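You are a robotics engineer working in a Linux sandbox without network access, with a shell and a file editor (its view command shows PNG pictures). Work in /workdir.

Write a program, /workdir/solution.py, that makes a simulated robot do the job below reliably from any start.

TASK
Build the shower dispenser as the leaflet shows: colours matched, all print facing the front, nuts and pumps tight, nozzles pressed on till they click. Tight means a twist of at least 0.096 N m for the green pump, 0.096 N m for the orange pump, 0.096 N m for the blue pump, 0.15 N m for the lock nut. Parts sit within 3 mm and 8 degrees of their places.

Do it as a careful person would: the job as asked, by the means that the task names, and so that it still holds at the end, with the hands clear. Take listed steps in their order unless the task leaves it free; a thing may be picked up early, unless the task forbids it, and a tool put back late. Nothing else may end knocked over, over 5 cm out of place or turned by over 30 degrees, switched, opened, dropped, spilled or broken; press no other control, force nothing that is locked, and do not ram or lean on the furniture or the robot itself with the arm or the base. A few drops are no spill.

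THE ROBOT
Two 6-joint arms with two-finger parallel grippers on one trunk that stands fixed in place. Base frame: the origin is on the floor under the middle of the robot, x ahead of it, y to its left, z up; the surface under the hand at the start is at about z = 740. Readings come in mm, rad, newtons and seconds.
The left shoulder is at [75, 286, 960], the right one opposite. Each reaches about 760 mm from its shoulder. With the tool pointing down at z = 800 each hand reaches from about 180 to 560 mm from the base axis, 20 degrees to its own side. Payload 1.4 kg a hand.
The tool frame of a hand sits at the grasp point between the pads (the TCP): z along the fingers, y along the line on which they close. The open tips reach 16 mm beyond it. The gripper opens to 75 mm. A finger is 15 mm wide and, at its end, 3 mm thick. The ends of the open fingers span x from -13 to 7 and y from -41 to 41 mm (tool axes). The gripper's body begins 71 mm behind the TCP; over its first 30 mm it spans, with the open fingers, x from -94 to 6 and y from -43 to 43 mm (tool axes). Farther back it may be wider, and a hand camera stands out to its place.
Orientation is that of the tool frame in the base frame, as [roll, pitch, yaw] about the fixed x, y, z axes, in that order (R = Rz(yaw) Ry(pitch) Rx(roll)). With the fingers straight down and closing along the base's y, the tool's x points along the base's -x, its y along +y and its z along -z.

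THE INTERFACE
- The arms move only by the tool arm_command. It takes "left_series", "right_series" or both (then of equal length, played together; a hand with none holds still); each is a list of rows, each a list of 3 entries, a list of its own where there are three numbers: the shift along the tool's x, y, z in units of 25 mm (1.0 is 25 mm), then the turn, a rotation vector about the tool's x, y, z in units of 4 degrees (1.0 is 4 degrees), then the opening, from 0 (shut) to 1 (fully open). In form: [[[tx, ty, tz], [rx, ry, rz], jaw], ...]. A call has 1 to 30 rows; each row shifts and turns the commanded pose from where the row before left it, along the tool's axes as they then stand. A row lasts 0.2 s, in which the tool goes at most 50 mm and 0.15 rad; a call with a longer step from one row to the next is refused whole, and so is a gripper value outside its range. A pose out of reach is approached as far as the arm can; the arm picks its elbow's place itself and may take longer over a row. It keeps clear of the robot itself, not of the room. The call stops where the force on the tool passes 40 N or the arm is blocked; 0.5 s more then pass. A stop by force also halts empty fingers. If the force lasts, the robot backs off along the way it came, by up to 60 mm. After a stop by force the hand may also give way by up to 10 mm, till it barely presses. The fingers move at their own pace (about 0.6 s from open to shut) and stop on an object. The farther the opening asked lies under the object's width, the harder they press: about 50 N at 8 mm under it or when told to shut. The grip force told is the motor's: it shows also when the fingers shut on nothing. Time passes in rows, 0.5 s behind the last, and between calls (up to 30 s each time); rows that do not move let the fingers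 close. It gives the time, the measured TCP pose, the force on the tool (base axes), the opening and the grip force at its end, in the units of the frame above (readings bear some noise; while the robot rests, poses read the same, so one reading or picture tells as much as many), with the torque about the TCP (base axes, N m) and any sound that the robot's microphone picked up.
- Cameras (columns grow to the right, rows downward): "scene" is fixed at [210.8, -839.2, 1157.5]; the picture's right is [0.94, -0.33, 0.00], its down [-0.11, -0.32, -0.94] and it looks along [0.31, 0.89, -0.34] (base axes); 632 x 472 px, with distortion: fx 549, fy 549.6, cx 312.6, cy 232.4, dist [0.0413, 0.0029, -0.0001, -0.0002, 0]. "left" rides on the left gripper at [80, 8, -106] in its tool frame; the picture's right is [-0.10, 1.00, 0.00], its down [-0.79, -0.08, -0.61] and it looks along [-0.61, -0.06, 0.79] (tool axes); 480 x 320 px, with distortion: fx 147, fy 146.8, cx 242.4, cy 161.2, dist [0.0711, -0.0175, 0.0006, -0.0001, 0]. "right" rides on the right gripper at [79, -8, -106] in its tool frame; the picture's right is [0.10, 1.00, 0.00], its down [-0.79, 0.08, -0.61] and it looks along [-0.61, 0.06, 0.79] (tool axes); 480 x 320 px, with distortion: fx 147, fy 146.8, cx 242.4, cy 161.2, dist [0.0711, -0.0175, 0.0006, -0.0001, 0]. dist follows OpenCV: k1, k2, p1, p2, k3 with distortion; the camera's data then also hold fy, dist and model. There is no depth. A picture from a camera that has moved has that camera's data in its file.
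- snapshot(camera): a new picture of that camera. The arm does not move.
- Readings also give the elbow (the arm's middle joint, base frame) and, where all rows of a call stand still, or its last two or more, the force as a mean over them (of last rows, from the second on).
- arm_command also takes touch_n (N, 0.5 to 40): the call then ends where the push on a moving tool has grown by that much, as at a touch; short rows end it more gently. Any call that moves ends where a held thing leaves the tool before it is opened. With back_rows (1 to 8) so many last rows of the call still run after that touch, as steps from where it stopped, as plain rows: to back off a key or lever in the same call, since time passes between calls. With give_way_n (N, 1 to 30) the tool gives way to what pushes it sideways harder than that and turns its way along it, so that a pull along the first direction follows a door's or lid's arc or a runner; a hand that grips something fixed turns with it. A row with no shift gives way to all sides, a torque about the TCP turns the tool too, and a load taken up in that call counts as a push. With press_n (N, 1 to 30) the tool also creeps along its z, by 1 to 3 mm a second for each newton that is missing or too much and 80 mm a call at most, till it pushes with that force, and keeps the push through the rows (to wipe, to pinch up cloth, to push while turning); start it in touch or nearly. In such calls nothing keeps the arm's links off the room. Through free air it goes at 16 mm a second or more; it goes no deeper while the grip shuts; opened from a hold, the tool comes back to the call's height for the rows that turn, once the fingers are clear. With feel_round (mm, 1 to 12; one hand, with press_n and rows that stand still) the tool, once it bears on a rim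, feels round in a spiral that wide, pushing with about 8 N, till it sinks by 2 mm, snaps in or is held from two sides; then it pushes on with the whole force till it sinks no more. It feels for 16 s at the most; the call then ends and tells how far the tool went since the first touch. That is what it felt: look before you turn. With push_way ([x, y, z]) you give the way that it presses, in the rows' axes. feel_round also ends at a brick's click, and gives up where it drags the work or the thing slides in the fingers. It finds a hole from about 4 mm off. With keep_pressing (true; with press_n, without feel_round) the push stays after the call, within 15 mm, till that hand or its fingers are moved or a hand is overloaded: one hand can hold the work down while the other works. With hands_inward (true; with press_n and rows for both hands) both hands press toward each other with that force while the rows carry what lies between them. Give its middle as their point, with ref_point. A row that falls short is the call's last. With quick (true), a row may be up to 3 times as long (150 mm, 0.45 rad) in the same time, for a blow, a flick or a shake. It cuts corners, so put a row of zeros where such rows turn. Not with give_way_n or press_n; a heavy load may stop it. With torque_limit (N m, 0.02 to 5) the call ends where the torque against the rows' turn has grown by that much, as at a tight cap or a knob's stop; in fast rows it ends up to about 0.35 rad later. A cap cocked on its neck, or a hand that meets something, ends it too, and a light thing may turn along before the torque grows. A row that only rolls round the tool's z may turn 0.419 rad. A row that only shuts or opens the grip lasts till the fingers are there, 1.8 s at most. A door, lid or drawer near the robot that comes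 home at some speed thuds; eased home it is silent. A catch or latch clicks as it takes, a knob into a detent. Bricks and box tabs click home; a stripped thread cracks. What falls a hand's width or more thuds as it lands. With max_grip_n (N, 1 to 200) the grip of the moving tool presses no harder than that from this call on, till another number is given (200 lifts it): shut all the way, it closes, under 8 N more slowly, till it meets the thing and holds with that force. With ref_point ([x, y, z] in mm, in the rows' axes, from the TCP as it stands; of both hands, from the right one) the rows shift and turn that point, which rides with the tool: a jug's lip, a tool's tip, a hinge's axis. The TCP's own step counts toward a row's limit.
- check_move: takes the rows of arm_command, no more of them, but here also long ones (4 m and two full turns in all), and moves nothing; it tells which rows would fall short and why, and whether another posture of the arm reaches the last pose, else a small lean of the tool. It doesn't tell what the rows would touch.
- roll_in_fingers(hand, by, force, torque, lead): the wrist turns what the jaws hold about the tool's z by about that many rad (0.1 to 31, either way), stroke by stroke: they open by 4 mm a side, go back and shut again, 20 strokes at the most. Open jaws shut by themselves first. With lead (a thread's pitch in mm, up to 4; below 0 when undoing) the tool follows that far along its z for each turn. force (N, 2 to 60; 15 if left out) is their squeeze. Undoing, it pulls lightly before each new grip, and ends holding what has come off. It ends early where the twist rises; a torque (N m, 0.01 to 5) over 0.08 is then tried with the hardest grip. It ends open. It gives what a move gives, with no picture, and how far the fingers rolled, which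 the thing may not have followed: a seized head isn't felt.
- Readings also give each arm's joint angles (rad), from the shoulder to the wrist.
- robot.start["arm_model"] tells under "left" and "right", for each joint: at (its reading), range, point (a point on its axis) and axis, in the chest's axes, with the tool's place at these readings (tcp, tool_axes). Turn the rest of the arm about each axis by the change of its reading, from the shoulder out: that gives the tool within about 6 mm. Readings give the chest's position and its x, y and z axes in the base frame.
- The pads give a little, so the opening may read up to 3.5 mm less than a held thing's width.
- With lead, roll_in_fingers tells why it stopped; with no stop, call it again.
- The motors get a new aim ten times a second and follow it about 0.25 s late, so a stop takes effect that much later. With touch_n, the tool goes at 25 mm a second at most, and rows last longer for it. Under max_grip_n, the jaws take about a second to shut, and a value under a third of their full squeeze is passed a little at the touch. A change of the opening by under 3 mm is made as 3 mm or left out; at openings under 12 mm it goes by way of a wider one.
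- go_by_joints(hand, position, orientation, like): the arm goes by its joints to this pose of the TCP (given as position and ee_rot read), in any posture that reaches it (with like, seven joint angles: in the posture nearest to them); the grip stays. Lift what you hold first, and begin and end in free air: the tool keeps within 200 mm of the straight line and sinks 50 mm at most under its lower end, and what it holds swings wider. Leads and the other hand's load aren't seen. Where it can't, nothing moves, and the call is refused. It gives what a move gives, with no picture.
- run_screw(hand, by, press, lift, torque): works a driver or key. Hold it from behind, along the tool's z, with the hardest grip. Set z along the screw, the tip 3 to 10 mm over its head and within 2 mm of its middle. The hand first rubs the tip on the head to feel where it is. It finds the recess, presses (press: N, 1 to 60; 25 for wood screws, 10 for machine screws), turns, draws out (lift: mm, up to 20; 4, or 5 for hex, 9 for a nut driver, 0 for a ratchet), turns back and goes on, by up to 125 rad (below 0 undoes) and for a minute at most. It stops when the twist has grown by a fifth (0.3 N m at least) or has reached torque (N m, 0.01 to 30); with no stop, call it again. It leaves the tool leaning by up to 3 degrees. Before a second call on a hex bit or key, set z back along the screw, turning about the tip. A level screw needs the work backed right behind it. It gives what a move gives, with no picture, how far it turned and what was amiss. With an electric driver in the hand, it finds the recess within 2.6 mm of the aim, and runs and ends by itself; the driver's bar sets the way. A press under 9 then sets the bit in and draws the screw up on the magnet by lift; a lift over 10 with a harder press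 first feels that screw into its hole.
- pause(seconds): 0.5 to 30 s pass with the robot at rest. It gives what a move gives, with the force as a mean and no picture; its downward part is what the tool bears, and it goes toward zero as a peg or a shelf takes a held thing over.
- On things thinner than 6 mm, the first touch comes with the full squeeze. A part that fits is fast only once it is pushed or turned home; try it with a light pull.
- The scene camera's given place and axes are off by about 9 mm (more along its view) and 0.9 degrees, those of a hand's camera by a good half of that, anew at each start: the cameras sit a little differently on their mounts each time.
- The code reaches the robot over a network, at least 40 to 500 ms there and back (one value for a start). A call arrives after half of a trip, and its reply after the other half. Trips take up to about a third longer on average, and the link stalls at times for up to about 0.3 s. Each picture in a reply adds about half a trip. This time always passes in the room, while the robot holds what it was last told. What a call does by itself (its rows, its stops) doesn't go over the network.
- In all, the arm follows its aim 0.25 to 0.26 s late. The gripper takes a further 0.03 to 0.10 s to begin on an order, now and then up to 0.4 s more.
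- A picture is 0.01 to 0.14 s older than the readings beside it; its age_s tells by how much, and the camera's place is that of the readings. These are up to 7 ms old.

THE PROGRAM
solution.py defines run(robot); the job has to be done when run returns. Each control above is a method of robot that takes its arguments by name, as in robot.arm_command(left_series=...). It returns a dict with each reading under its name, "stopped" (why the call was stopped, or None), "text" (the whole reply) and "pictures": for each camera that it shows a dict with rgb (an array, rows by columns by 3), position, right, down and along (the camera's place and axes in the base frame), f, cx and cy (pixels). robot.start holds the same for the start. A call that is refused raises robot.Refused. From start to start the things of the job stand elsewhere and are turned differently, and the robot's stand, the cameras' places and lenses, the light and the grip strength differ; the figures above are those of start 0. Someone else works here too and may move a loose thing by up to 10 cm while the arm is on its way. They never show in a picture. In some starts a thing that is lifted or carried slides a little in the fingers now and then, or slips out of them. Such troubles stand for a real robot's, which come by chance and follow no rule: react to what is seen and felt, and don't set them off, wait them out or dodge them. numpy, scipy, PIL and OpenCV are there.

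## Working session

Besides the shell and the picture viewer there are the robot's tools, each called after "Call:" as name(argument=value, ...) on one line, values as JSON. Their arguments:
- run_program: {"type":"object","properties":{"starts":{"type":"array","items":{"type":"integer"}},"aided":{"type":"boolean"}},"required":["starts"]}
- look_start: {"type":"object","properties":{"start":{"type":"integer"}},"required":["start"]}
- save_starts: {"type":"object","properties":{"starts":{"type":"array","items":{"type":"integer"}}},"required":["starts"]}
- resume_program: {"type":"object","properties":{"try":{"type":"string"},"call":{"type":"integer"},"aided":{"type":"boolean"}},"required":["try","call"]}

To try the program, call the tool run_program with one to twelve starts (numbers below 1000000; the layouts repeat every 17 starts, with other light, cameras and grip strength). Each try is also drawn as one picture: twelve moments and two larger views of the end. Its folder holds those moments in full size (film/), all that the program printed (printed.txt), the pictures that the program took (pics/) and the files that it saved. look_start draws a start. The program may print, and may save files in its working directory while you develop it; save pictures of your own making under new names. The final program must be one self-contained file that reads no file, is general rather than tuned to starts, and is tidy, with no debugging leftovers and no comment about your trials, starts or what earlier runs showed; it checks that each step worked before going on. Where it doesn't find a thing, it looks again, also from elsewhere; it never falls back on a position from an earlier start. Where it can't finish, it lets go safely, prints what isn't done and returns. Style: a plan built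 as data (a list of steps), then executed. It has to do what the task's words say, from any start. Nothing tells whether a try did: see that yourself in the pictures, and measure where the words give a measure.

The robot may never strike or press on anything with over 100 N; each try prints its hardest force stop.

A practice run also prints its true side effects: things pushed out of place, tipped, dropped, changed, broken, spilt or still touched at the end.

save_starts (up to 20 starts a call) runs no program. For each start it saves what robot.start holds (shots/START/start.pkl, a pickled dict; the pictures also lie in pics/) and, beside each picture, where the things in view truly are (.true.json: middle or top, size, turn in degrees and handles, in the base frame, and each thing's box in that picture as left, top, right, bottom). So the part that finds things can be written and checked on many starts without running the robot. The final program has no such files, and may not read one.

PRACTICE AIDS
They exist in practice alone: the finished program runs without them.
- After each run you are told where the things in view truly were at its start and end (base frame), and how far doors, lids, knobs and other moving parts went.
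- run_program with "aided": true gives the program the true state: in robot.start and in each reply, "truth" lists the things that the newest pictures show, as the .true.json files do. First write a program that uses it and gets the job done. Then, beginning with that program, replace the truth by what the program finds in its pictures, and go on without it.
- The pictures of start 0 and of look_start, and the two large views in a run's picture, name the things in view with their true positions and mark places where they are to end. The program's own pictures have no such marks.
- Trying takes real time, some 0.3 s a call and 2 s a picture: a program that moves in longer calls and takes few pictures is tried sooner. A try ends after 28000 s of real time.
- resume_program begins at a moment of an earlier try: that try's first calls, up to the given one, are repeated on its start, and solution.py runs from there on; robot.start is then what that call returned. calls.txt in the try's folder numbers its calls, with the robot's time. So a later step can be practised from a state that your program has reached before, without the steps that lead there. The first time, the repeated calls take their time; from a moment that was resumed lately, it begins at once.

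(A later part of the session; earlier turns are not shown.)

Call:
run_program(starts=[1037,1039,1041,1043,1044,1045,1046,1047,1048,1050,1052,1053], aided=true)

```text
start 1037: the program ran to its end; ended at 1843 s after 787 calls; force stops 1, the hardest at 40 N; side effects: none; picture: runs/029_start1037/film.png
truly, at the start (base frame, mm): dispenser stand middle [494.0, -27.0, 806.0], turned 118.0 degrees; green flask middle [272.0, 368.0, 805.0], turned -168.0 degrees; green nameplate middle [400.0, 155.0, 758.0], turned -90.0 degrees; orange flask middle [558.0, 228.0, 805.0], turned 85.0 degrees; orange nameplate middle [400.0, 305.0, 758.0], turned -90.0 degrees; blue flask middle [300.0, 276.0, 805.0], turned 62.0 degrees; blue nameplate middle [400.0, 230.0, 758.0], turned -90.0 degrees; lock bar middle [325.0, -50.0, 753.0], turned -90.0 degrees; green pump middle [555.0, -375.0, 817.0], turned -90.0 degrees; green nozzle middle [463.0, -318.0, 749.0], turned -90.0 degrees; orange pump middle [555.0, -265.0, 817.0], turned -90.0 degrees; orange nozzle middle [473.0, -382.0, 749.0], turned -128.0 degrees; blue pump middle [555.0, -320.0, 817.0], turned -90.0 degrees; blue nozzle middle [485.0, -191.0, 749.0], turned 54.0 degrees; lock nut middle [354.0, -227.0, 748.0], turned -84.0 degrees; lock nut middle [405.0, -246.0, 748.0], turned -120.0 degrees
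truly, at the end (base frame, mm): dispenser stand middle [485.0, -3.0, 806.0], turned -90.0 degrees; green flask middle [494.0, 59.0, 811.0], turned -90.0 degrees; green nameplate middle [452.0, 60.0, 760.0], turned -90.0 degrees; orange flask middle [493.0, -3.0, 811.0], turned -91.0 degrees; orange nameplate middle [453.0, -2.0, 760.0], turned -90.0 degrees; blue flask middle [494.0, -65.0, 811.0], turned -90.0 degrees; blue nameplate middle [452.0, -65.0, 760.0], turned -91.0 degrees; lock bar middle [493.0, -2.0, 856.0], turned -91.0 degrees; green pump middle [494.0, 59.0, 831.0], turned -40.0 degrees; green nozzle middle [482.0, 60.0, 898.0], turned -93.0 degrees; orange pump middle [493.0, -3.0, 831.0], turned -66.0 degrees; orange nozzle middle [481.0, -4.0, 898.0], turned -88.0 degrees; blue pump middle [494.0, -65.0, 831.0], turned -52.0 degrees; blue nozzle middle [482.0, -64.0, 897.0], turned -94.0 degrees; lock nut middle [493.0, -109.0, 867.0], turned -54.0 degrees; lock nut middle [493.0, 103.0, 867.0], turned -86.0 degrees
green flask, attempt 1: the fingers did not get round the green flask
green flask, attempt 2: the fingers did not get round the green flask
orange nameplate, attempt 1: the orange nameplate slipped out of the fingers
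blue nameplate, attempt 1: the blue nameplate did not go in
blue nameplate, attempt 2: the arm was stopped: stopped in row 6 (left hand): the force on the tool passed its limit at 40 N (the readings are from after the stop); the commanded pose is now the measured one
left 0

start 1039: the program ran to its end; ended at 1608 s after 702 calls; force stops 0; side effects: none; picture: runs/029_start1039/film.png
truly, at the start (base frame, mm): dispenser stand middle [479.0, 7.0, 806.0], turned 77.0 degrees; green flask middle [640.0, 275.0, 805.0], turned 37.0 degrees; green nameplate middle [400.0, 205.0, 758.0], turned -90.0 degrees; orange flask middle [615.0, 143.0, 805.0], turned -66.0 degrees; orange nameplate middle [400.0, 355.0, 758.0], turned -90.0 degrees; blue flask middle [590.0, -113.0, 805.0], turned -97.0 degrees; blue nameplate middle [400.0, 280.0, 758.0], turned -90.0 degrees; lock bar middle [327.0, 3.0, 753.0], turned -91.0 degrees; green pump middle [555.0, -325.0, 817.0], turned -90.0 degrees; green nozzle middle [387.0, -165.0, 749.0], turned 71.0 degrees; orange pump middle [555.0, -215.0, 817.0], turned -90.0 degrees; orange nozzle middle [450.0, -278.0, 749.0], turned -59.0 degrees; blue pump middle [555.0, -270.0, 817.0], turned -90.0 degrees; blue nozzle middle [463.0, -212.0, 749.0], turned -101.0 degrees; lock nut middle [314.0, -186.0, 748.0], turned -124.0 degrees; lock nut middle [391.0, -321.0, 748.0], turned -95.0 degrees
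truly, at the end (base frame, mm): dispenser stand middle [468.0, 5.0, 806.0], turned -89.0 degrees; green flask middle [474.0, 68.0, 811.0], turned -89.0 degrees; green nameplate middle [434.0, 67.0, 760.0], turned -88.0 degrees; orange flask middle [476.0, 5.0, 811.0], turned -89.0 degrees; orange nameplate middle [436.0, 5.0, 760.0], turned -89.0 degrees; blue flask middle [477.0, -56.0, 811.0], turned -89.0 degrees; blue nameplate middle [437.0, -58.0, 760.0], turned -89.0 degrees; lock bar middle [476.0, 6.0, 856.0], turned -89.0 degrees; green pump middle [474.0, 68.0, 831.0], turned -37.0 degrees; green nozzle middle [463.0, 68.0, 898.0], turned -90.0 degrees; orange pump middle [476.0, 5.0, 831.0], turned -62.0 degrees; orange nozzle middle [465.0, 6.0, 898.0], turned -92.0 degrees; blue pump middle [477.0, -56.0, 831.0], turned -72.0 degrees; blue nozzle middle [466.0, -56.0, 898.0], turned -94.0 degrees; lock nut middle [479.0, -101.0, 867.0], turned -175.0 degrees; lock nut middle [474.0, 111.0, 867.0], turned -49.0 degrees
second nut, attempt 1: the arm was stopped: stopped in row 11 (right hand): the held thing left the tool; the commanded pose is now the measured one
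second nut, attempt 2: the arm was stopped: stopped in row 10 (right hand): the held thing left the tool; the commanded pose is now the measured one
left 0

start 1041: the program ran to its end; ended at 1641 s after 751 calls; force stops 0; side effects: none; picture: runs/029_start1041/film.png
truly, at the start (base frame, mm): dispenser stand middle [471.0, -92.0, 806.0], turned -2.0 degrees; green flask middle [560.0, 220.0, 805.0], turned -104.0 degrees; green nameplate middle [350.0, 55.0, 758.0], turned -90.0 degrees; orange flask middle [279.0, 198.0, 805.0], turned 135.0 degrees; orange nameplate middle [350.0, 205.0, 758.0], turned -90.0 degrees; blue flask middle [409.0, -203.0, 805.0], turned -149.0 degrees; blue nameplate middle [350.0, 130.0, 758.0], turned -90.0 degrees; lock bar middle [275.0, -150.0, 753.0], turned -90.0 degrees; green pump middle [505.0, -475.0, 817.0], turned -90.0 degrees; green nozzle middle [340.0, -417.0, 749.0], turned 162.0 degrees; orange pump middle [505.0, -365.0, 817.0], turned -90.0 degrees; orange nozzle middle [416.0, -473.0, 749.0], turned 62.0 degrees; blue pump middle [505.0, -420.0, 817.0], turned -90.0 degrees; blue nozzle middle [522.0, -244.0, 749.0], turned -108.0 degrees; lock nut middle [424.0, -303.0, 748.0], turned 143.0 degrees; lock nut middle [471.0, -298.0, 748.0], turned -70.0 degrees
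truly, at the end (base frame, mm): dispenser stand middle [438.0, -17.0, 806.0], turned -92.0 degrees; green flask middle [447.0, 44.0, 811.0], turned -92.0 degrees; green nameplate middle [407.0, 46.0, 760.0], turned -91.0 degrees; orange flask middle [446.0, -17.0, 811.0], turned -92.0 degrees; orange nameplate middle [405.0, -15.0, 760.0], turned -92.0 degrees; blue flask middle [444.0, -80.0, 811.0], turned -92.0 degrees; blue nameplate middle [404.0, -78.0, 760.0], turned -92.0 degrees; lock bar middle [446.0, -18.0, 856.0], turned -92.0 degrees; green pump middle [447.0, 44.0, 831.0], turned 32.0 degrees; green nozzle middle [436.0, 45.0, 898.0], turned -96.0 degrees; orange pump middle [446.0, -17.0, 831.0], turned -47.0 degrees; orange nozzle middle [434.0, -18.0, 898.0], turned -89.0 degrees; blue pump middle [444.0, -80.0, 831.0], turned -44.0 degrees; blue nozzle middle [432.0, -79.0, 898.0], turned -92.0 degrees; lock nut middle [449.0, 89.0, 867.0], turned -165.0 degrees; lock nut middle [443.0, -123.0, 867.0], turned 49.0 degrees
green flask, attempt 1: the stand is not where it was
blue nameplate, attempt 1: the blue nameplate did not go in
blue nameplate, attempt 2: the blue nameplate did not go in
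blue nameplate, attempt 3: the fingers did not close on the blue nameplate
left 0

start 1043: the program ran to its end; ended at 1280 s after 582 calls; force stops 0; side effects: hk lock nut is still touched; picture: runs/029_start1043/film.png
truly, at the start (base frame, mm): dispenser stand middle [546.0, -35.0, 806.0], turned 114.0 degrees; green flask middle [659.0, 268.0, 805.0], turned 167.0 degrees; green nameplate middle [400.0, 155.0, 758.0], turned -90.0 degrees; orange flask middle [570.0, 260.0, 805.0], turned -120.0 degrees; orange nameplate middle [400.0, 305.0, 758.0], turned -90.0 degrees; blue flask middle [479.0, 219.0, 805.0], turned 95.0 degrees; blue nameplate middle [400.0, 230.0, 758.0], turned -90.0 degrees; lock bar middle [328.0, -49.0, 753.0], turned -89.0 degrees; green pump middle [555.0, -375.0, 817.0], turned -90.0 degrees; green nozzle middle [437.0, -213.0, 749.0], turned -80.0 degrees; orange pump middle [555.0, -265.0, 817.0], turned -90.0 degrees; orange nozzle middle [478.0, -304.0, 749.0], turned -75.0 degrees; blue pump middle [555.0, -320.0, 817.0], turned -90.0 degrees; blue nozzle middle [460.0, -260.0, 749.0], turned -90.0 degrees; lock nut middle [399.0, -167.0, 748.0], turned -10.0 degrees; lock nut middle [351.0, -251.0, 748.0], turned -78.0 degrees
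truly, at the end (base frame, mm): dispenser stand middle [475.0, -33.0, 806.0], turned -84.0 degrees; green flask middle [477.0, 29.0, 811.0], turned -85.0 degrees; green nameplate middle [436.0, 26.0, 760.0], turned -85.0 degrees; orange flask middle [483.0, -32.0, 811.0], turned -84.0 degrees; orange nameplate middle [442.0, -36.0, 760.0], turned -84.0 degrees; blue flask middle [488.0, -94.0, 811.0], turned -84.0 degrees; blue nameplate middle [448.0, -98.0, 760.0], turned -85.0 degrees; lock bar middle [483.0, -32.0, 856.0], turned -85.0 degrees; green pump middle [555.0, -375.0, 817.0], turned -90.0 degrees; green nozzle middle [437.0, -213.0, 749.0], turned -80.0 degrees; orange pump middle [555.0, -265.0, 817.0], turned -90.0 degrees; orange nozzle middle [478.0, -304.0, 749.0], turned -75.0 degrees; blue pump middle [555.0, -320.0, 817.0], turned -90.0 degrees; blue nozzle middle [460.0, -260.0, 749.0], turned -90.0 degrees; lock nut middle [473.0, 73.0, 875.0], turned 27.0 degrees; lock nut middle [351.0, -251.0, 748.0], turned -78.0 degrees
orange nameplate, attempt 1: the orange nameplate did not go in
blue nameplate, attempt 1: the blue nameplate did not go all the way down
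blue nameplate, attempt 2: the blue nameplate did not go in
blue nameplate, attempt 3: the blue nameplate did not go all the way down
blue nameplate, attempt 4: the fingers did not close on the blue nameplate
first nut, attempt 1: the first nut did not go in
gave up

start 1044: the program ran to its end; ended at 972 s after 407 calls; force stops 0; side effects: none; picture: runs/029_start1044/film.png
truly, at the start (base frame, mm): dispenser stand middle [442.0, -193.0, 806.0], turned 160.0 degrees; green flask middle [413.0, -30.0, 805.0], turned 80.0 degrees; green nameplate middle [350.0, 55.0, 758.0], turned -90.0 degrees; orange flask middle [347.0, -24.0, 805.0], turned -88.0 degrees; orange nameplate middle [350.0, 205.0, 758.0], turned -90.0 degrees; blue flask middle [282.0, 288.0, 805.0], turned -175.0 degrees; blue nameplate middle [350.0, 130.0, 758.0], turned -90.0 degrees; lock bar middle [275.0, -150.0, 753.0], turned -90.0 degrees; green pump middle [505.0, -475.0, 817.0], turned -90.0 degrees; green nozzle middle [450.0, -310.0, 749.0], turned -70.0 degrees; orange pump middle [505.0, -365.0, 817.0], turned -90.0 degrees; orange nozzle middle [331.0, -504.0, 749.0], turned 42.0 degrees; blue pump middle [505.0, -420.0, 817.0], turned -90.0 degrees; blue nozzle middle [382.0, -336.0, 749.0], turned -62.0 degrees; lock nut middle [261.0, -327.0, 748.0], turned -75.0 degrees; lock nut middle [215.0, -363.0, 748.0], turned -71.0 degrees
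truly, at the end (base frame, mm): dispenser stand middle [474.0, -124.0, 806.0], turned -93.0 degrees; green flask middle [485.0, -63.0, 811.0], turned -93.0 degrees; green nameplate middle [444.0, -61.0, 760.0], turned -93.0 degrees; orange flask middle [482.0, -124.0, 811.0], turned -93.0 degrees; orange nameplate middle [441.0, -122.0, 760.0], turned -93.0 degrees; blue flask middle [480.0, -186.0, 811.0], turned -93.0 degrees; blue nameplate middle [438.0, -184.0, 760.0], turned -93.0 degrees; lock bar middle [482.0, -125.0, 856.0], turned -93.0 degrees; green pump middle [505.0, -475.0, 817.0], turned -90.0 degrees; green nozzle middle [450.0, -310.0, 749.0], turned -70.0 degrees; orange pump middle [505.0, -365.0, 817.0], turned -90.0 degrees; orange nozzle middle [331.0, -504.0, 749.0], turned 42.0 degrees; blue pump middle [505.0, -420.0, 817.0], turned -90.0 degrees; blue nozzle middle [382.0, -336.0, 749.0], turned -62.0 degrees; lock nut middle [487.0, -18.0, 867.0], turned -3.0 degrees; lock nut middle [566.0, -371.0, 748.0], turned 82.0 degrees
second nut, attempt 1: the second nut has swung in the fingers
second nut, attempt 2: the second nut is not on its thread
second nut, attempt 3: no grasp takes the second nut to its place
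second nut, attempt 4: no grasp takes the second nut to its place
second nut, attempt 5: no grasp takes the second nut to its place
second nut, attempt 6: no grasp takes the second nut to its place
gave up

start 1045: the program ran to its end; ended at 1859 s after 842 calls; force stops 0; side effects: none; picture: runs/029_start1045/film.png
truly, at the start (base frame, mm): dispenser stand middle [574.0, 77.0, 806.0], turned 62.0 degrees; green flask middle [750.0, 352.0, 805.0], turned 162.0 degrees; green nameplate middle [450.0, 255.0, 758.0], turned -90.0 degrees; orange flask middle [333.0, 388.0, 805.0], turned -90.0 degrees; orange nameplate middle [450.0, 405.0, 758.0], turned -90.0 degrees; blue flask middle [594.0, 324.0, 805.0], turned 173.0 degrees; blue nameplate middle [450.0, 330.0, 758.0], turned -90.0 degrees; lock bar middle [375.0, 50.0, 753.0], turned -90.0 degrees; green pump middle [605.0, -275.0, 817.0], turned -90.0 degrees; green nozzle middle [450.0, -206.0, 749.0], turned -20.0 degrees; orange pump middle [605.0, -165.0, 817.0], turned -90.0 degrees; orange nozzle middle [511.0, -282.0, 749.0], turned -94.0 degrees; blue pump middle [605.0, -220.0, 817.0], turned -90.0 degrees; blue nozzle middle [438.0, -102.0, 749.0], turned -86.0 degrees; lock nut middle [447.0, -42.0, 748.0], turned -59.0 degrees; lock nut middle [338.0, -185.0, 748.0], turned -2.0 degrees
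truly, at the end (base frame, mm): dispenser stand middle [484.0, 75.0, 806.0], turned -91.0 degrees; green flask middle [493.0, 137.0, 811.0], turned -91.0 degrees; green nameplate middle [452.0, 137.0, 760.0], turned -91.0 degrees; orange flask middle [492.0, 75.0, 811.0], turned -91.0 degrees; orange nameplate middle [451.0, 76.0, 760.0], turned -91.0 degrees; blue flask middle [491.0, 13.0, 811.0], turned -92.0 degrees; blue nameplate middle [450.0, 13.0, 760.0], turned -91.0 degrees; lock bar middle [491.0, 74.0, 856.0], turned -91.0 degrees; green pump middle [493.0, 137.0, 831.0], turned -47.0 degrees; green nozzle middle [481.0, 137.0, 898.0], turned -93.0 degrees; orange pump middle [492.0, 75.0, 831.0], turned -53.0 degrees; orange nozzle middle [480.0, 76.0, 898.0], turned -95.0 degrees; blue pump middle [491.0, 13.0, 831.0], turned -63.0 degrees; blue nozzle middle [479.0, 13.0, 898.0], turned -89.0 degrees; lock nut middle [493.0, 181.0, 867.0], turned -132.0 degrees; lock nut middle [491.0, -31.0, 867.0], turned 2.0 degrees
orange nameplate, attempt 1: the fingers did not close on the orange nameplate
blue nameplate, attempt 1: the blue nameplate did not go in
second nut, attempt 1: the arm was stopped: stopped in row 16 (right hand): the held thing left the tool; the commanded pose is now the measured one
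second nut, attempt 2: the arm was stopped: stopped in row 14 (right hand): the held thing left the tool; the commanded pose is now the measured one
green nozzle, attempt 1: the green nozzle did not click
green nozzle, attempt 2: the green nozzle did not click
left 0

start 1046: the program ran to its end; ended at 1641 s after 716 calls; force stops 0; side effects: none; picture: runs/029_start1046/film.png
truly, at the start (base frame, mm): dispenser stand middle [453.0, 64.0, 806.0], turned 14.0 degrees; green flask middle [448.0, 256.0, 805.0], turned -45.0 degrees; green nameplate middle [350.0, 255.0, 758.0], turned -90.0 degrees; orange flask middle [358.0, 512.0, 805.0], turned 177.0 degrees; orange nameplate middle [350.0, 405.0, 758.0], turned -90.0 degrees; blue flask middle [505.0, 461.0, 805.0], turned 103.0 degrees; blue nameplate middle [350.0, 330.0, 758.0], turned -90.0 degrees; lock bar middle [275.0, 50.0, 753.0], turned -90.0 degrees; green pump middle [505.0, -275.0, 817.0], turned -90.0 degrees; green nozzle middle [338.0, -246.0, 749.0], turned -103.0 degrees; orange pump middle [505.0, -165.0, 817.0], turned -90.0 degrees; orange nozzle middle [404.0, -293.0, 749.0], turned -126.0 degrees; blue pump middle [505.0, -220.0, 817.0], turned -90.0 degrees; blue nozzle middle [526.0, -49.0, 749.0], turned -12.0 degrees; lock nut middle [374.0, -91.0, 748.0], turned -105.0 degrees; lock nut middle [360.0, -155.0, 748.0], turned -123.0 degrees
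truly, at the end (base frame, mm): dispenser stand middle [446.0, 71.0, 806.0], turned -89.0 degrees; green flask middle [453.0, 132.0, 811.0], turned -90.0 degrees; orange flask middle [454.0, 70.0, 811.0], turned -89.0 degrees; orange nameplate middle [413.0, 70.0, 760.0], turned -89.0 degrees; blue flask middle [456.0, 8.0, 811.0], turned -89.0 degrees; blue nameplate middle [415.0, 8.0, 760.0], turned -89.0 degrees; lock bar middle [454.0, 71.0, 856.0], turned -89.0 degrees; green pump middle [453.0, 132.0, 831.0], turned -41.0 degrees; green nozzle middle [441.0, 131.0, 898.0], turned -84.0 degrees; orange pump middle [454.0, 70.0, 831.0], turned -73.0 degrees; orange nozzle middle [442.0, 71.0, 898.0], turned -92.0 degrees; blue pump middle [456.0, 8.0, 831.0], turned -60.0 degrees; blue nozzle middle [444.0, 8.0, 898.0], turned -87.0 degrees; lock nut middle [452.0, 177.0, 867.0], turned -137.0 degrees; lock nut middle [457.0, -35.0, 867.0], turned -127.0 degrees
blue flask, attempt 1: the blue flask has swung in the fingers
blue flask, attempt 2: the blue flask has swung in the fingers
blue flask, attempt 3: the blue flask has swung in the fingers
blue flask, attempt 4: the blue flask has swung in the fingers
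blue nameplate, attempt 1: the blue nameplate did not go in
orange nozzle, attempt 1: the right arm cannot reach that far
left 0

start 1047: the program ran to its end; ended at 1588 s after 643 calls; force stops 0; side effects: none; picture: runs/029_start1047/film.png
truly, at the start (base frame, mm): dispenser stand middle [554.0, -16.0, 806.0], turned -126.0 degrees; green flask middle [483.0, 263.0, 805.0], turned -114.0 degrees; green nameplate middle [400.0, 155.0, 758.0], turned -90.0 degrees; orange flask middle [527.0, 372.0, 805.0], turned -82.0 degrees; orange nameplate middle [400.0, 305.0, 758.0], turned -90.0 degrees; blue flask middle [494.0, 169.0, 805.0], turned 179.0 degrees; blue nameplate middle [400.0, 230.0, 758.0], turned -90.0 degrees; lock bar middle [325.0, -50.0, 753.0], turned -90.0 degrees; green pump middle [555.0, -375.0, 817.0], turned -90.0 degrees; green nozzle middle [384.0, -342.0, 749.0], turned -66.0 degrees; orange pump middle [555.0, -265.0, 817.0], turned -90.0 degrees; orange nozzle middle [467.0, -313.0, 749.0], turned 128.0 degrees; blue pump middle [555.0, -320.0, 817.0], turned -90.0 degrees; blue nozzle middle [458.0, -204.0, 749.0], turned -88.0 degrees; lock nut middle [511.0, -172.0, 748.0], turned -95.0 degrees; lock nut middle [368.0, -238.0, 748.0], turned -97.0 degrees
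truly, at the end (base frame, mm): dispenser stand middle [435.0, -39.0, 806.0], turned -91.0 degrees; green flask middle [443.0, 22.0, 811.0], turned -91.0 degrees; green nameplate middle [403.0, 23.0, 760.0], turned -91.0 degrees; orange flask middle [443.0, -39.0, 811.0], turned -92.0 degrees; orange nameplate middle [401.0, -38.0, 760.0], turned -91.0 degrees; blue flask middle [442.0, -101.0, 811.0], turned -91.0 degrees; blue nameplate middle [400.0, -101.0, 760.0], turned -91.0 degrees; lock bar middle [442.0, -40.0, 856.0], turned -91.0 degrees; green pump middle [443.0, 22.0, 831.0], turned -35.0 degrees; green nozzle middle [432.0, 22.0, 898.0], turned -90.0 degrees; orange pump middle [443.0, -39.0, 831.0], turned -69.0 degrees; orange nozzle middle [431.0, -39.0, 898.0], turned -90.0 degrees; blue pump middle [442.0, -101.0, 831.0], turned -37.0 degrees; blue nozzle middle [430.0, -100.0, 898.0], turned -94.0 degrees; lock nut middle [445.0, 66.0, 867.0], turned -118.0 degrees; lock nut middle [441.0, -145.0, 867.0], turned -123.0 degrees
blue nameplate, attempt 1: the blue nameplate did not go all the way down
blue nameplate, attempt 2: the blue nameplate did not go all the way down
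blue nameplate, attempt 3: the fingers did not close on the blue nameplate
first nut, attempt 1: the arm was stopped: stopped in row 22 (left hand): the held thing left the tool; the commanded pose is now the measured one
left 0

start 1048: the program ran to its end; ended at 1878 s after 814 calls; force stops 1, the hardest at 40 N; side effects: none; picture: runs/029_start1048/film.png
truly, at the start (base frame, mm): dispenser stand middle [439.0, -151.0, 806.0], turned 165.0 degrees; green flask middle [458.0, 4.0, 805.0], turned 28.0 degrees; green nameplate middle [300.0, 105.0, 758.0], turned -90.0 degrees; orange flask middle [559.0, 324.0, 805.0], turned -73.0 degrees; orange nameplate middle [300.0, 255.0, 758.0], turned -90.0 degrees; blue flask middle [419.0, 123.0, 805.0], turned 85.0 degrees; blue nameplate middle [300.0, 180.0, 758.0], turned -90.0 degrees; lock bar middle [225.0, -100.0, 753.0], turned -90.0 degrees; green pump middle [455.0, -425.0, 817.0], turned -90.0 degrees; green nozzle middle [370.0, -369.0, 749.0], turned -88.0 degrees; orange pump middle [455.0, -315.0, 817.0], turned -90.0 degrees; orange nozzle middle [365.0, -465.0, 749.0], turned -106.0 degrees; blue pump middle [455.0, -370.0, 817.0], turned -90.0 degrees; blue nozzle middle [322.0, -291.0, 749.0], turned -162.0 degrees; lock nut middle [255.0, -278.0, 748.0], turned -64.0 degrees; lock nut middle [300.0, -363.0, 748.0], turned -110.0 degrees
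truly, at the end (base frame, mm): dispenser stand middle [421.0, -86.0, 806.0], turned -91.0 degrees; green flask middle [431.0, -24.0, 811.0], turned -90.0 degrees; green nameplate middle [390.0, -23.0, 760.0], turned -91.0 degrees; orange flask middle [430.0, -86.0, 811.0], turned -90.0 degrees; orange nameplate middle [388.0, -85.0, 760.0], turned -91.0 degrees; blue flask middle [428.0, -149.0, 811.0], turned -91.0 degrees; blue nameplate middle [388.0, -148.0, 760.0], turned -91.0 degrees; lock bar middle [429.0, -86.0, 856.0], turned -91.0 degrees; blue pump middle [428.0, -149.0, 831.0], turned -44.0 degrees; lock nut middle [431.0, 20.0, 867.0], turned 52.0 degrees; lock nut middle [428.0, -192.0, 867.0], turned -12.0 degrees
orange nameplate, attempt 1: the orange nameplate did not go all the way down
second nut, attempt 1: the second nut is not on its thread
second nut, attempt 2: the second nut slipped out of the fingers
blue nozzle, attempt 1: the arm was stopped: stopped in row 1 (right hand): the force on the tool passed its limit at 40 N (the readings are from after the stop); the commanded pose is now the measured one
blue nozzle, attempt 2: the right arm cannot reach that far
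left 0

start 1050: the program ran to its end; ended at 1764 s after 817 calls; force stops 0; side effects: hk nozzle blue is still touched; picture: runs/029_start1050/film.png
truly, at the start (base frame, mm): dispenser stand middle [469.0, -44.0, 806.0], turned 90.0 degrees; green flask middle [404.0, 150.0, 805.0], turned -48.0 degrees; green nameplate middle [300.0, 105.0, 758.0], turned -90.0 degrees; orange flask middle [232.0, 195.0, 805.0], turned 136.0 degrees; orange nameplate middle [300.0, 255.0, 758.0], turned -90.0 degrees; blue flask middle [335.0, -192.0, 805.0], turned -111.0 degrees; blue nameplate middle [300.0, 180.0, 758.0], turned -90.0 degrees; lock bar middle [225.0, -100.0, 753.0], turned -90.0 degrees; green pump middle [455.0, -425.0, 817.0], turned -90.0 degrees; green nozzle middle [345.0, -365.0, 749.0], turned -62.0 degrees; orange pump middle [455.0, -315.0, 817.0], turned -90.0 degrees; orange nozzle middle [256.0, -459.0, 749.0], turned -94.0 degrees; blue pump middle [455.0, -370.0, 817.0], turned -90.0 degrees; blue nozzle middle [394.0, -259.0, 749.0], turned -57.0 degrees; lock nut middle [292.0, -312.0, 748.0], turned 132.0 degrees; lock nut middle [229.0, -271.0, 748.0], turned -122.0 degrees
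truly, at the end (base frame, mm): dispenser stand middle [448.0, -40.0, 806.0], turned -90.0 degrees; green flask middle [457.0, 21.0, 811.0], turned -90.0 degrees; green nameplate middle [416.0, 21.0, 760.0], turned -90.0 degrees; orange flask middle [456.0, -40.0, 811.0], turned -91.0 degrees; orange nameplate middle [415.0, -39.0, 760.0], turned -91.0 degrees; blue flask middle [456.0, -102.0, 811.0], turned -91.0 degrees; blue nameplate middle [415.0, -102.0, 760.0], turned -90.0 degrees; lock bar middle [456.0, -41.0, 856.0], turned -91.0 degrees; green pump middle [457.0, 21.0, 831.0], turned -26.0 degrees; green nozzle middle [445.0, 22.0, 897.0], turned -93.0 degrees; blue pump middle [456.0, -102.0, 831.0], turned -43.0 degrees; blue nozzle middle [345.0, -287.0, 752.0], turned -38.0 degrees; lock nut middle [455.0, -146.0, 867.0], turned 90.0 degrees; lock nut middle [457.0, 66.0, 867.0], turned -79.0 degrees; leaflet middle [697.0, -137.0, 873.0], turned -96.0 degrees
orange nameplate, attempt 1: the orange nameplate did not go all the way down
blue nozzle, attempt 1: the blue nozzle is not on its stem
blue nozzle, attempt 2: the right arm cannot reach that far
blue nozzle, attempt 3: the blue nozzle is not on its stem
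blue nozzle, attempt 4: the fingers did not close on the blue nozzle
blue nozzle, attempt 5: the fingers did not close on the blue nozzle
gave up

start 1052: the program ran to its end; ended at 1083 s after 458 calls; force stops 0; side effects: none; picture: runs/029_start1052/film.png
truly, at the start (base frame, mm): dispenser stand middle [503.0, -16.0, 806.0], turned -87.0 degrees; green flask middle [277.0, 215.0, 782.0], turned 146.0 degrees; green nameplate middle [300.0, 83.0, 758.0], turned -90.0 degrees; orange flask middle [373.0, 123.0, 805.0], turned 75.0 degrees; orange nameplate middle [302.0, 254.0, 758.0], turned -90.0 degrees; blue flask middle [354.0, -172.0, 805.0], turned 13.0 degrees; blue nameplate middle [302.0, 154.0, 758.0], turned -90.0 degrees; lock bar middle [225.0, -100.0, 753.0], turned -90.0 degrees; green pump middle [455.0, -425.0, 817.0], turned -90.0 degrees; green nozzle middle [346.0, -382.0, 749.0], turned -71.0 degrees; orange pump middle [455.0, -315.0, 817.0], turned -90.0 degrees; orange nozzle middle [280.0, -465.0, 749.0], turned -106.0 degrees; blue pump middle [455.0, -370.0, 817.0], turned -90.0 degrees; blue nozzle middle [319.0, -238.0, 749.0], turned -63.0 degrees; lock nut middle [283.0, -286.0, 748.0], turned -98.0 degrees; lock nut middle [244.0, -416.0, 748.0], turned 82.0 degrees
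truly, at the end (base frame, mm): dispenser stand middle [465.0, -47.0, 806.0], turned -90.0 degrees; green flask middle [473.0, 15.0, 811.0], turned -90.0 degrees; green nameplate middle [432.0, 15.0, 760.0], turned -89.0 degrees; orange flask middle [474.0, -46.0, 811.0], turned -90.0 degrees; orange nameplate middle [433.0, -47.0, 760.0], turned -90.0 degrees; blue flask middle [474.0, -108.0, 811.0], turned -90.0 degrees; blue nameplate middle [324.0, 256.0, 744.0], turned 91.0 degrees; lock bar middle [225.0, -100.0, 753.0], turned -90.0 degrees; green pump middle [455.0, -425.0, 817.0], turned -90.0 degrees; green nozzle middle [346.0, -382.0, 749.0], turned -71.0 degrees; orange pump middle [455.0, -315.0, 817.0], turned -90.0 degrees; orange nozzle middle [280.0, -465.0, 749.0], turned -106.0 degrees; blue pump middle [455.0, -370.0, 817.0], turned -90.0 degrees; blue nozzle middle [319.0, -238.0, 749.0], turned -63.0 degrees; lock nut middle [283.0, -286.0, 748.0], turned -98.0 degrees; lock nut middle [244.0, -416.0, 748.0], turned 82.0 degrees
orange nameplate, attempt 1: the fingers did not close on the orange nameplate
blue nameplate, attempt 1: no grasp takes the blue nameplate to its place
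blue nameplate, attempt 2: no grasp takes the blue nameplate to its place
blue nameplate, attempt 3: no grasp takes the blue nameplate to its place
blue nameplate, attempt 4: the fingers did not get round the blue nameplate
blue nameplate, attempt 5: the blue nameplate slipped out of the fingers
gave up

start 1053: the program ran to its end; ended at 1544 s after 674 calls; force stops 0; side effects: hk pump orange is still touched; picture: runs/029_start1053/film.png
truly, at the start (base frame, mm): dispenser stand middle [371.0, -42.0, 806.0], turned -93.0 degrees; green flask middle [240.0, 227.0, 805.0], turned -165.0 degrees; green nameplate middle [350.0, 155.0, 758.0], turned -90.0 degrees; orange flask middle [549.0, 60.0, 805.0], turned 164.0 degrees; orange nameplate middle [350.0, 305.0, 758.0], turned -90.0 degrees; blue flask middle [452.0, 330.0, 805.0], turned -28.0 degrees; blue nameplate middle [350.0, 230.0, 758.0], turned -90.0 degrees; lock bar middle [275.0, -50.0, 753.0], turned -90.0 degrees; green pump middle [505.0, -375.0, 817.0], turned -90.0 degrees; green nozzle middle [438.0, -222.0, 749.0], turned -97.0 degrees; orange pump middle [505.0, -265.0, 817.0], turned -90.0 degrees; orange nozzle middle [314.0, -314.0, 749.0], turned -55.0 degrees; blue pump middle [505.0, -320.0, 817.0], turned -90.0 degrees; blue nozzle middle [522.0, -179.0, 749.0], turned 88.0 degrees; lock nut middle [236.0, -226.0, 748.0], turned -110.0 degrees; lock nut middle [319.0, -231.0, 748.0], turned -125.0 degrees
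truly, at the end (base frame, mm): dispenser stand middle [404.0, -38.0, 806.0], turned -87.0 degrees; green flask middle [408.0, 24.0, 811.0], turned -88.0 degrees; green nameplate middle [367.0, 22.0, 760.0], turned -86.0 degrees; orange flask middle [411.0, -38.0, 811.0], turned -86.0 degrees; orange nameplate middle [371.0, -40.0, 760.0], turned -87.0 degrees; blue flask middle [415.0, -99.0, 811.0], turned -87.0 degrees; blue nameplate middle [375.0, -102.0, 760.0], turned -87.0 degrees; lock bar middle [411.0, -38.0, 856.0], turned -87.0 degrees; green pump middle [408.0, 24.0, 831.0], turned -35.0 degrees; green nozzle middle [438.0, -222.0, 749.0], turned -97.0 degrees; orange pump middle [411.0, -38.0, 831.0], turned -56.0 degrees; orange nozzle middle [314.0, -314.0, 749.0], turned -55.0 degrees; blue pump middle [505.0, -320.0, 817.0], turned -90.0 degrees; blue nozzle middle [522.0, -179.0, 749.0], turned 88.0 degrees; lock nut middle [405.0, 68.0, 867.0], turned -88.0 degrees; lock nut middle [418.0, -144.0, 867.0], turned -90.0 degrees
orange nameplate, attempt 1: the orange nameplate did not go in
blue nameplate, attempt 1: the blue nameplate did not go all the way down
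blue nameplate, attempt 2: the blue nameplate did not go all the way down
blue nameplate, attempt 3: the blue nameplate did not go in
blue nameplate, attempt 4: the blue nameplate slipped out of the fingers
bar, attempt 1: the bar slipped out of the fingers
gave up
```

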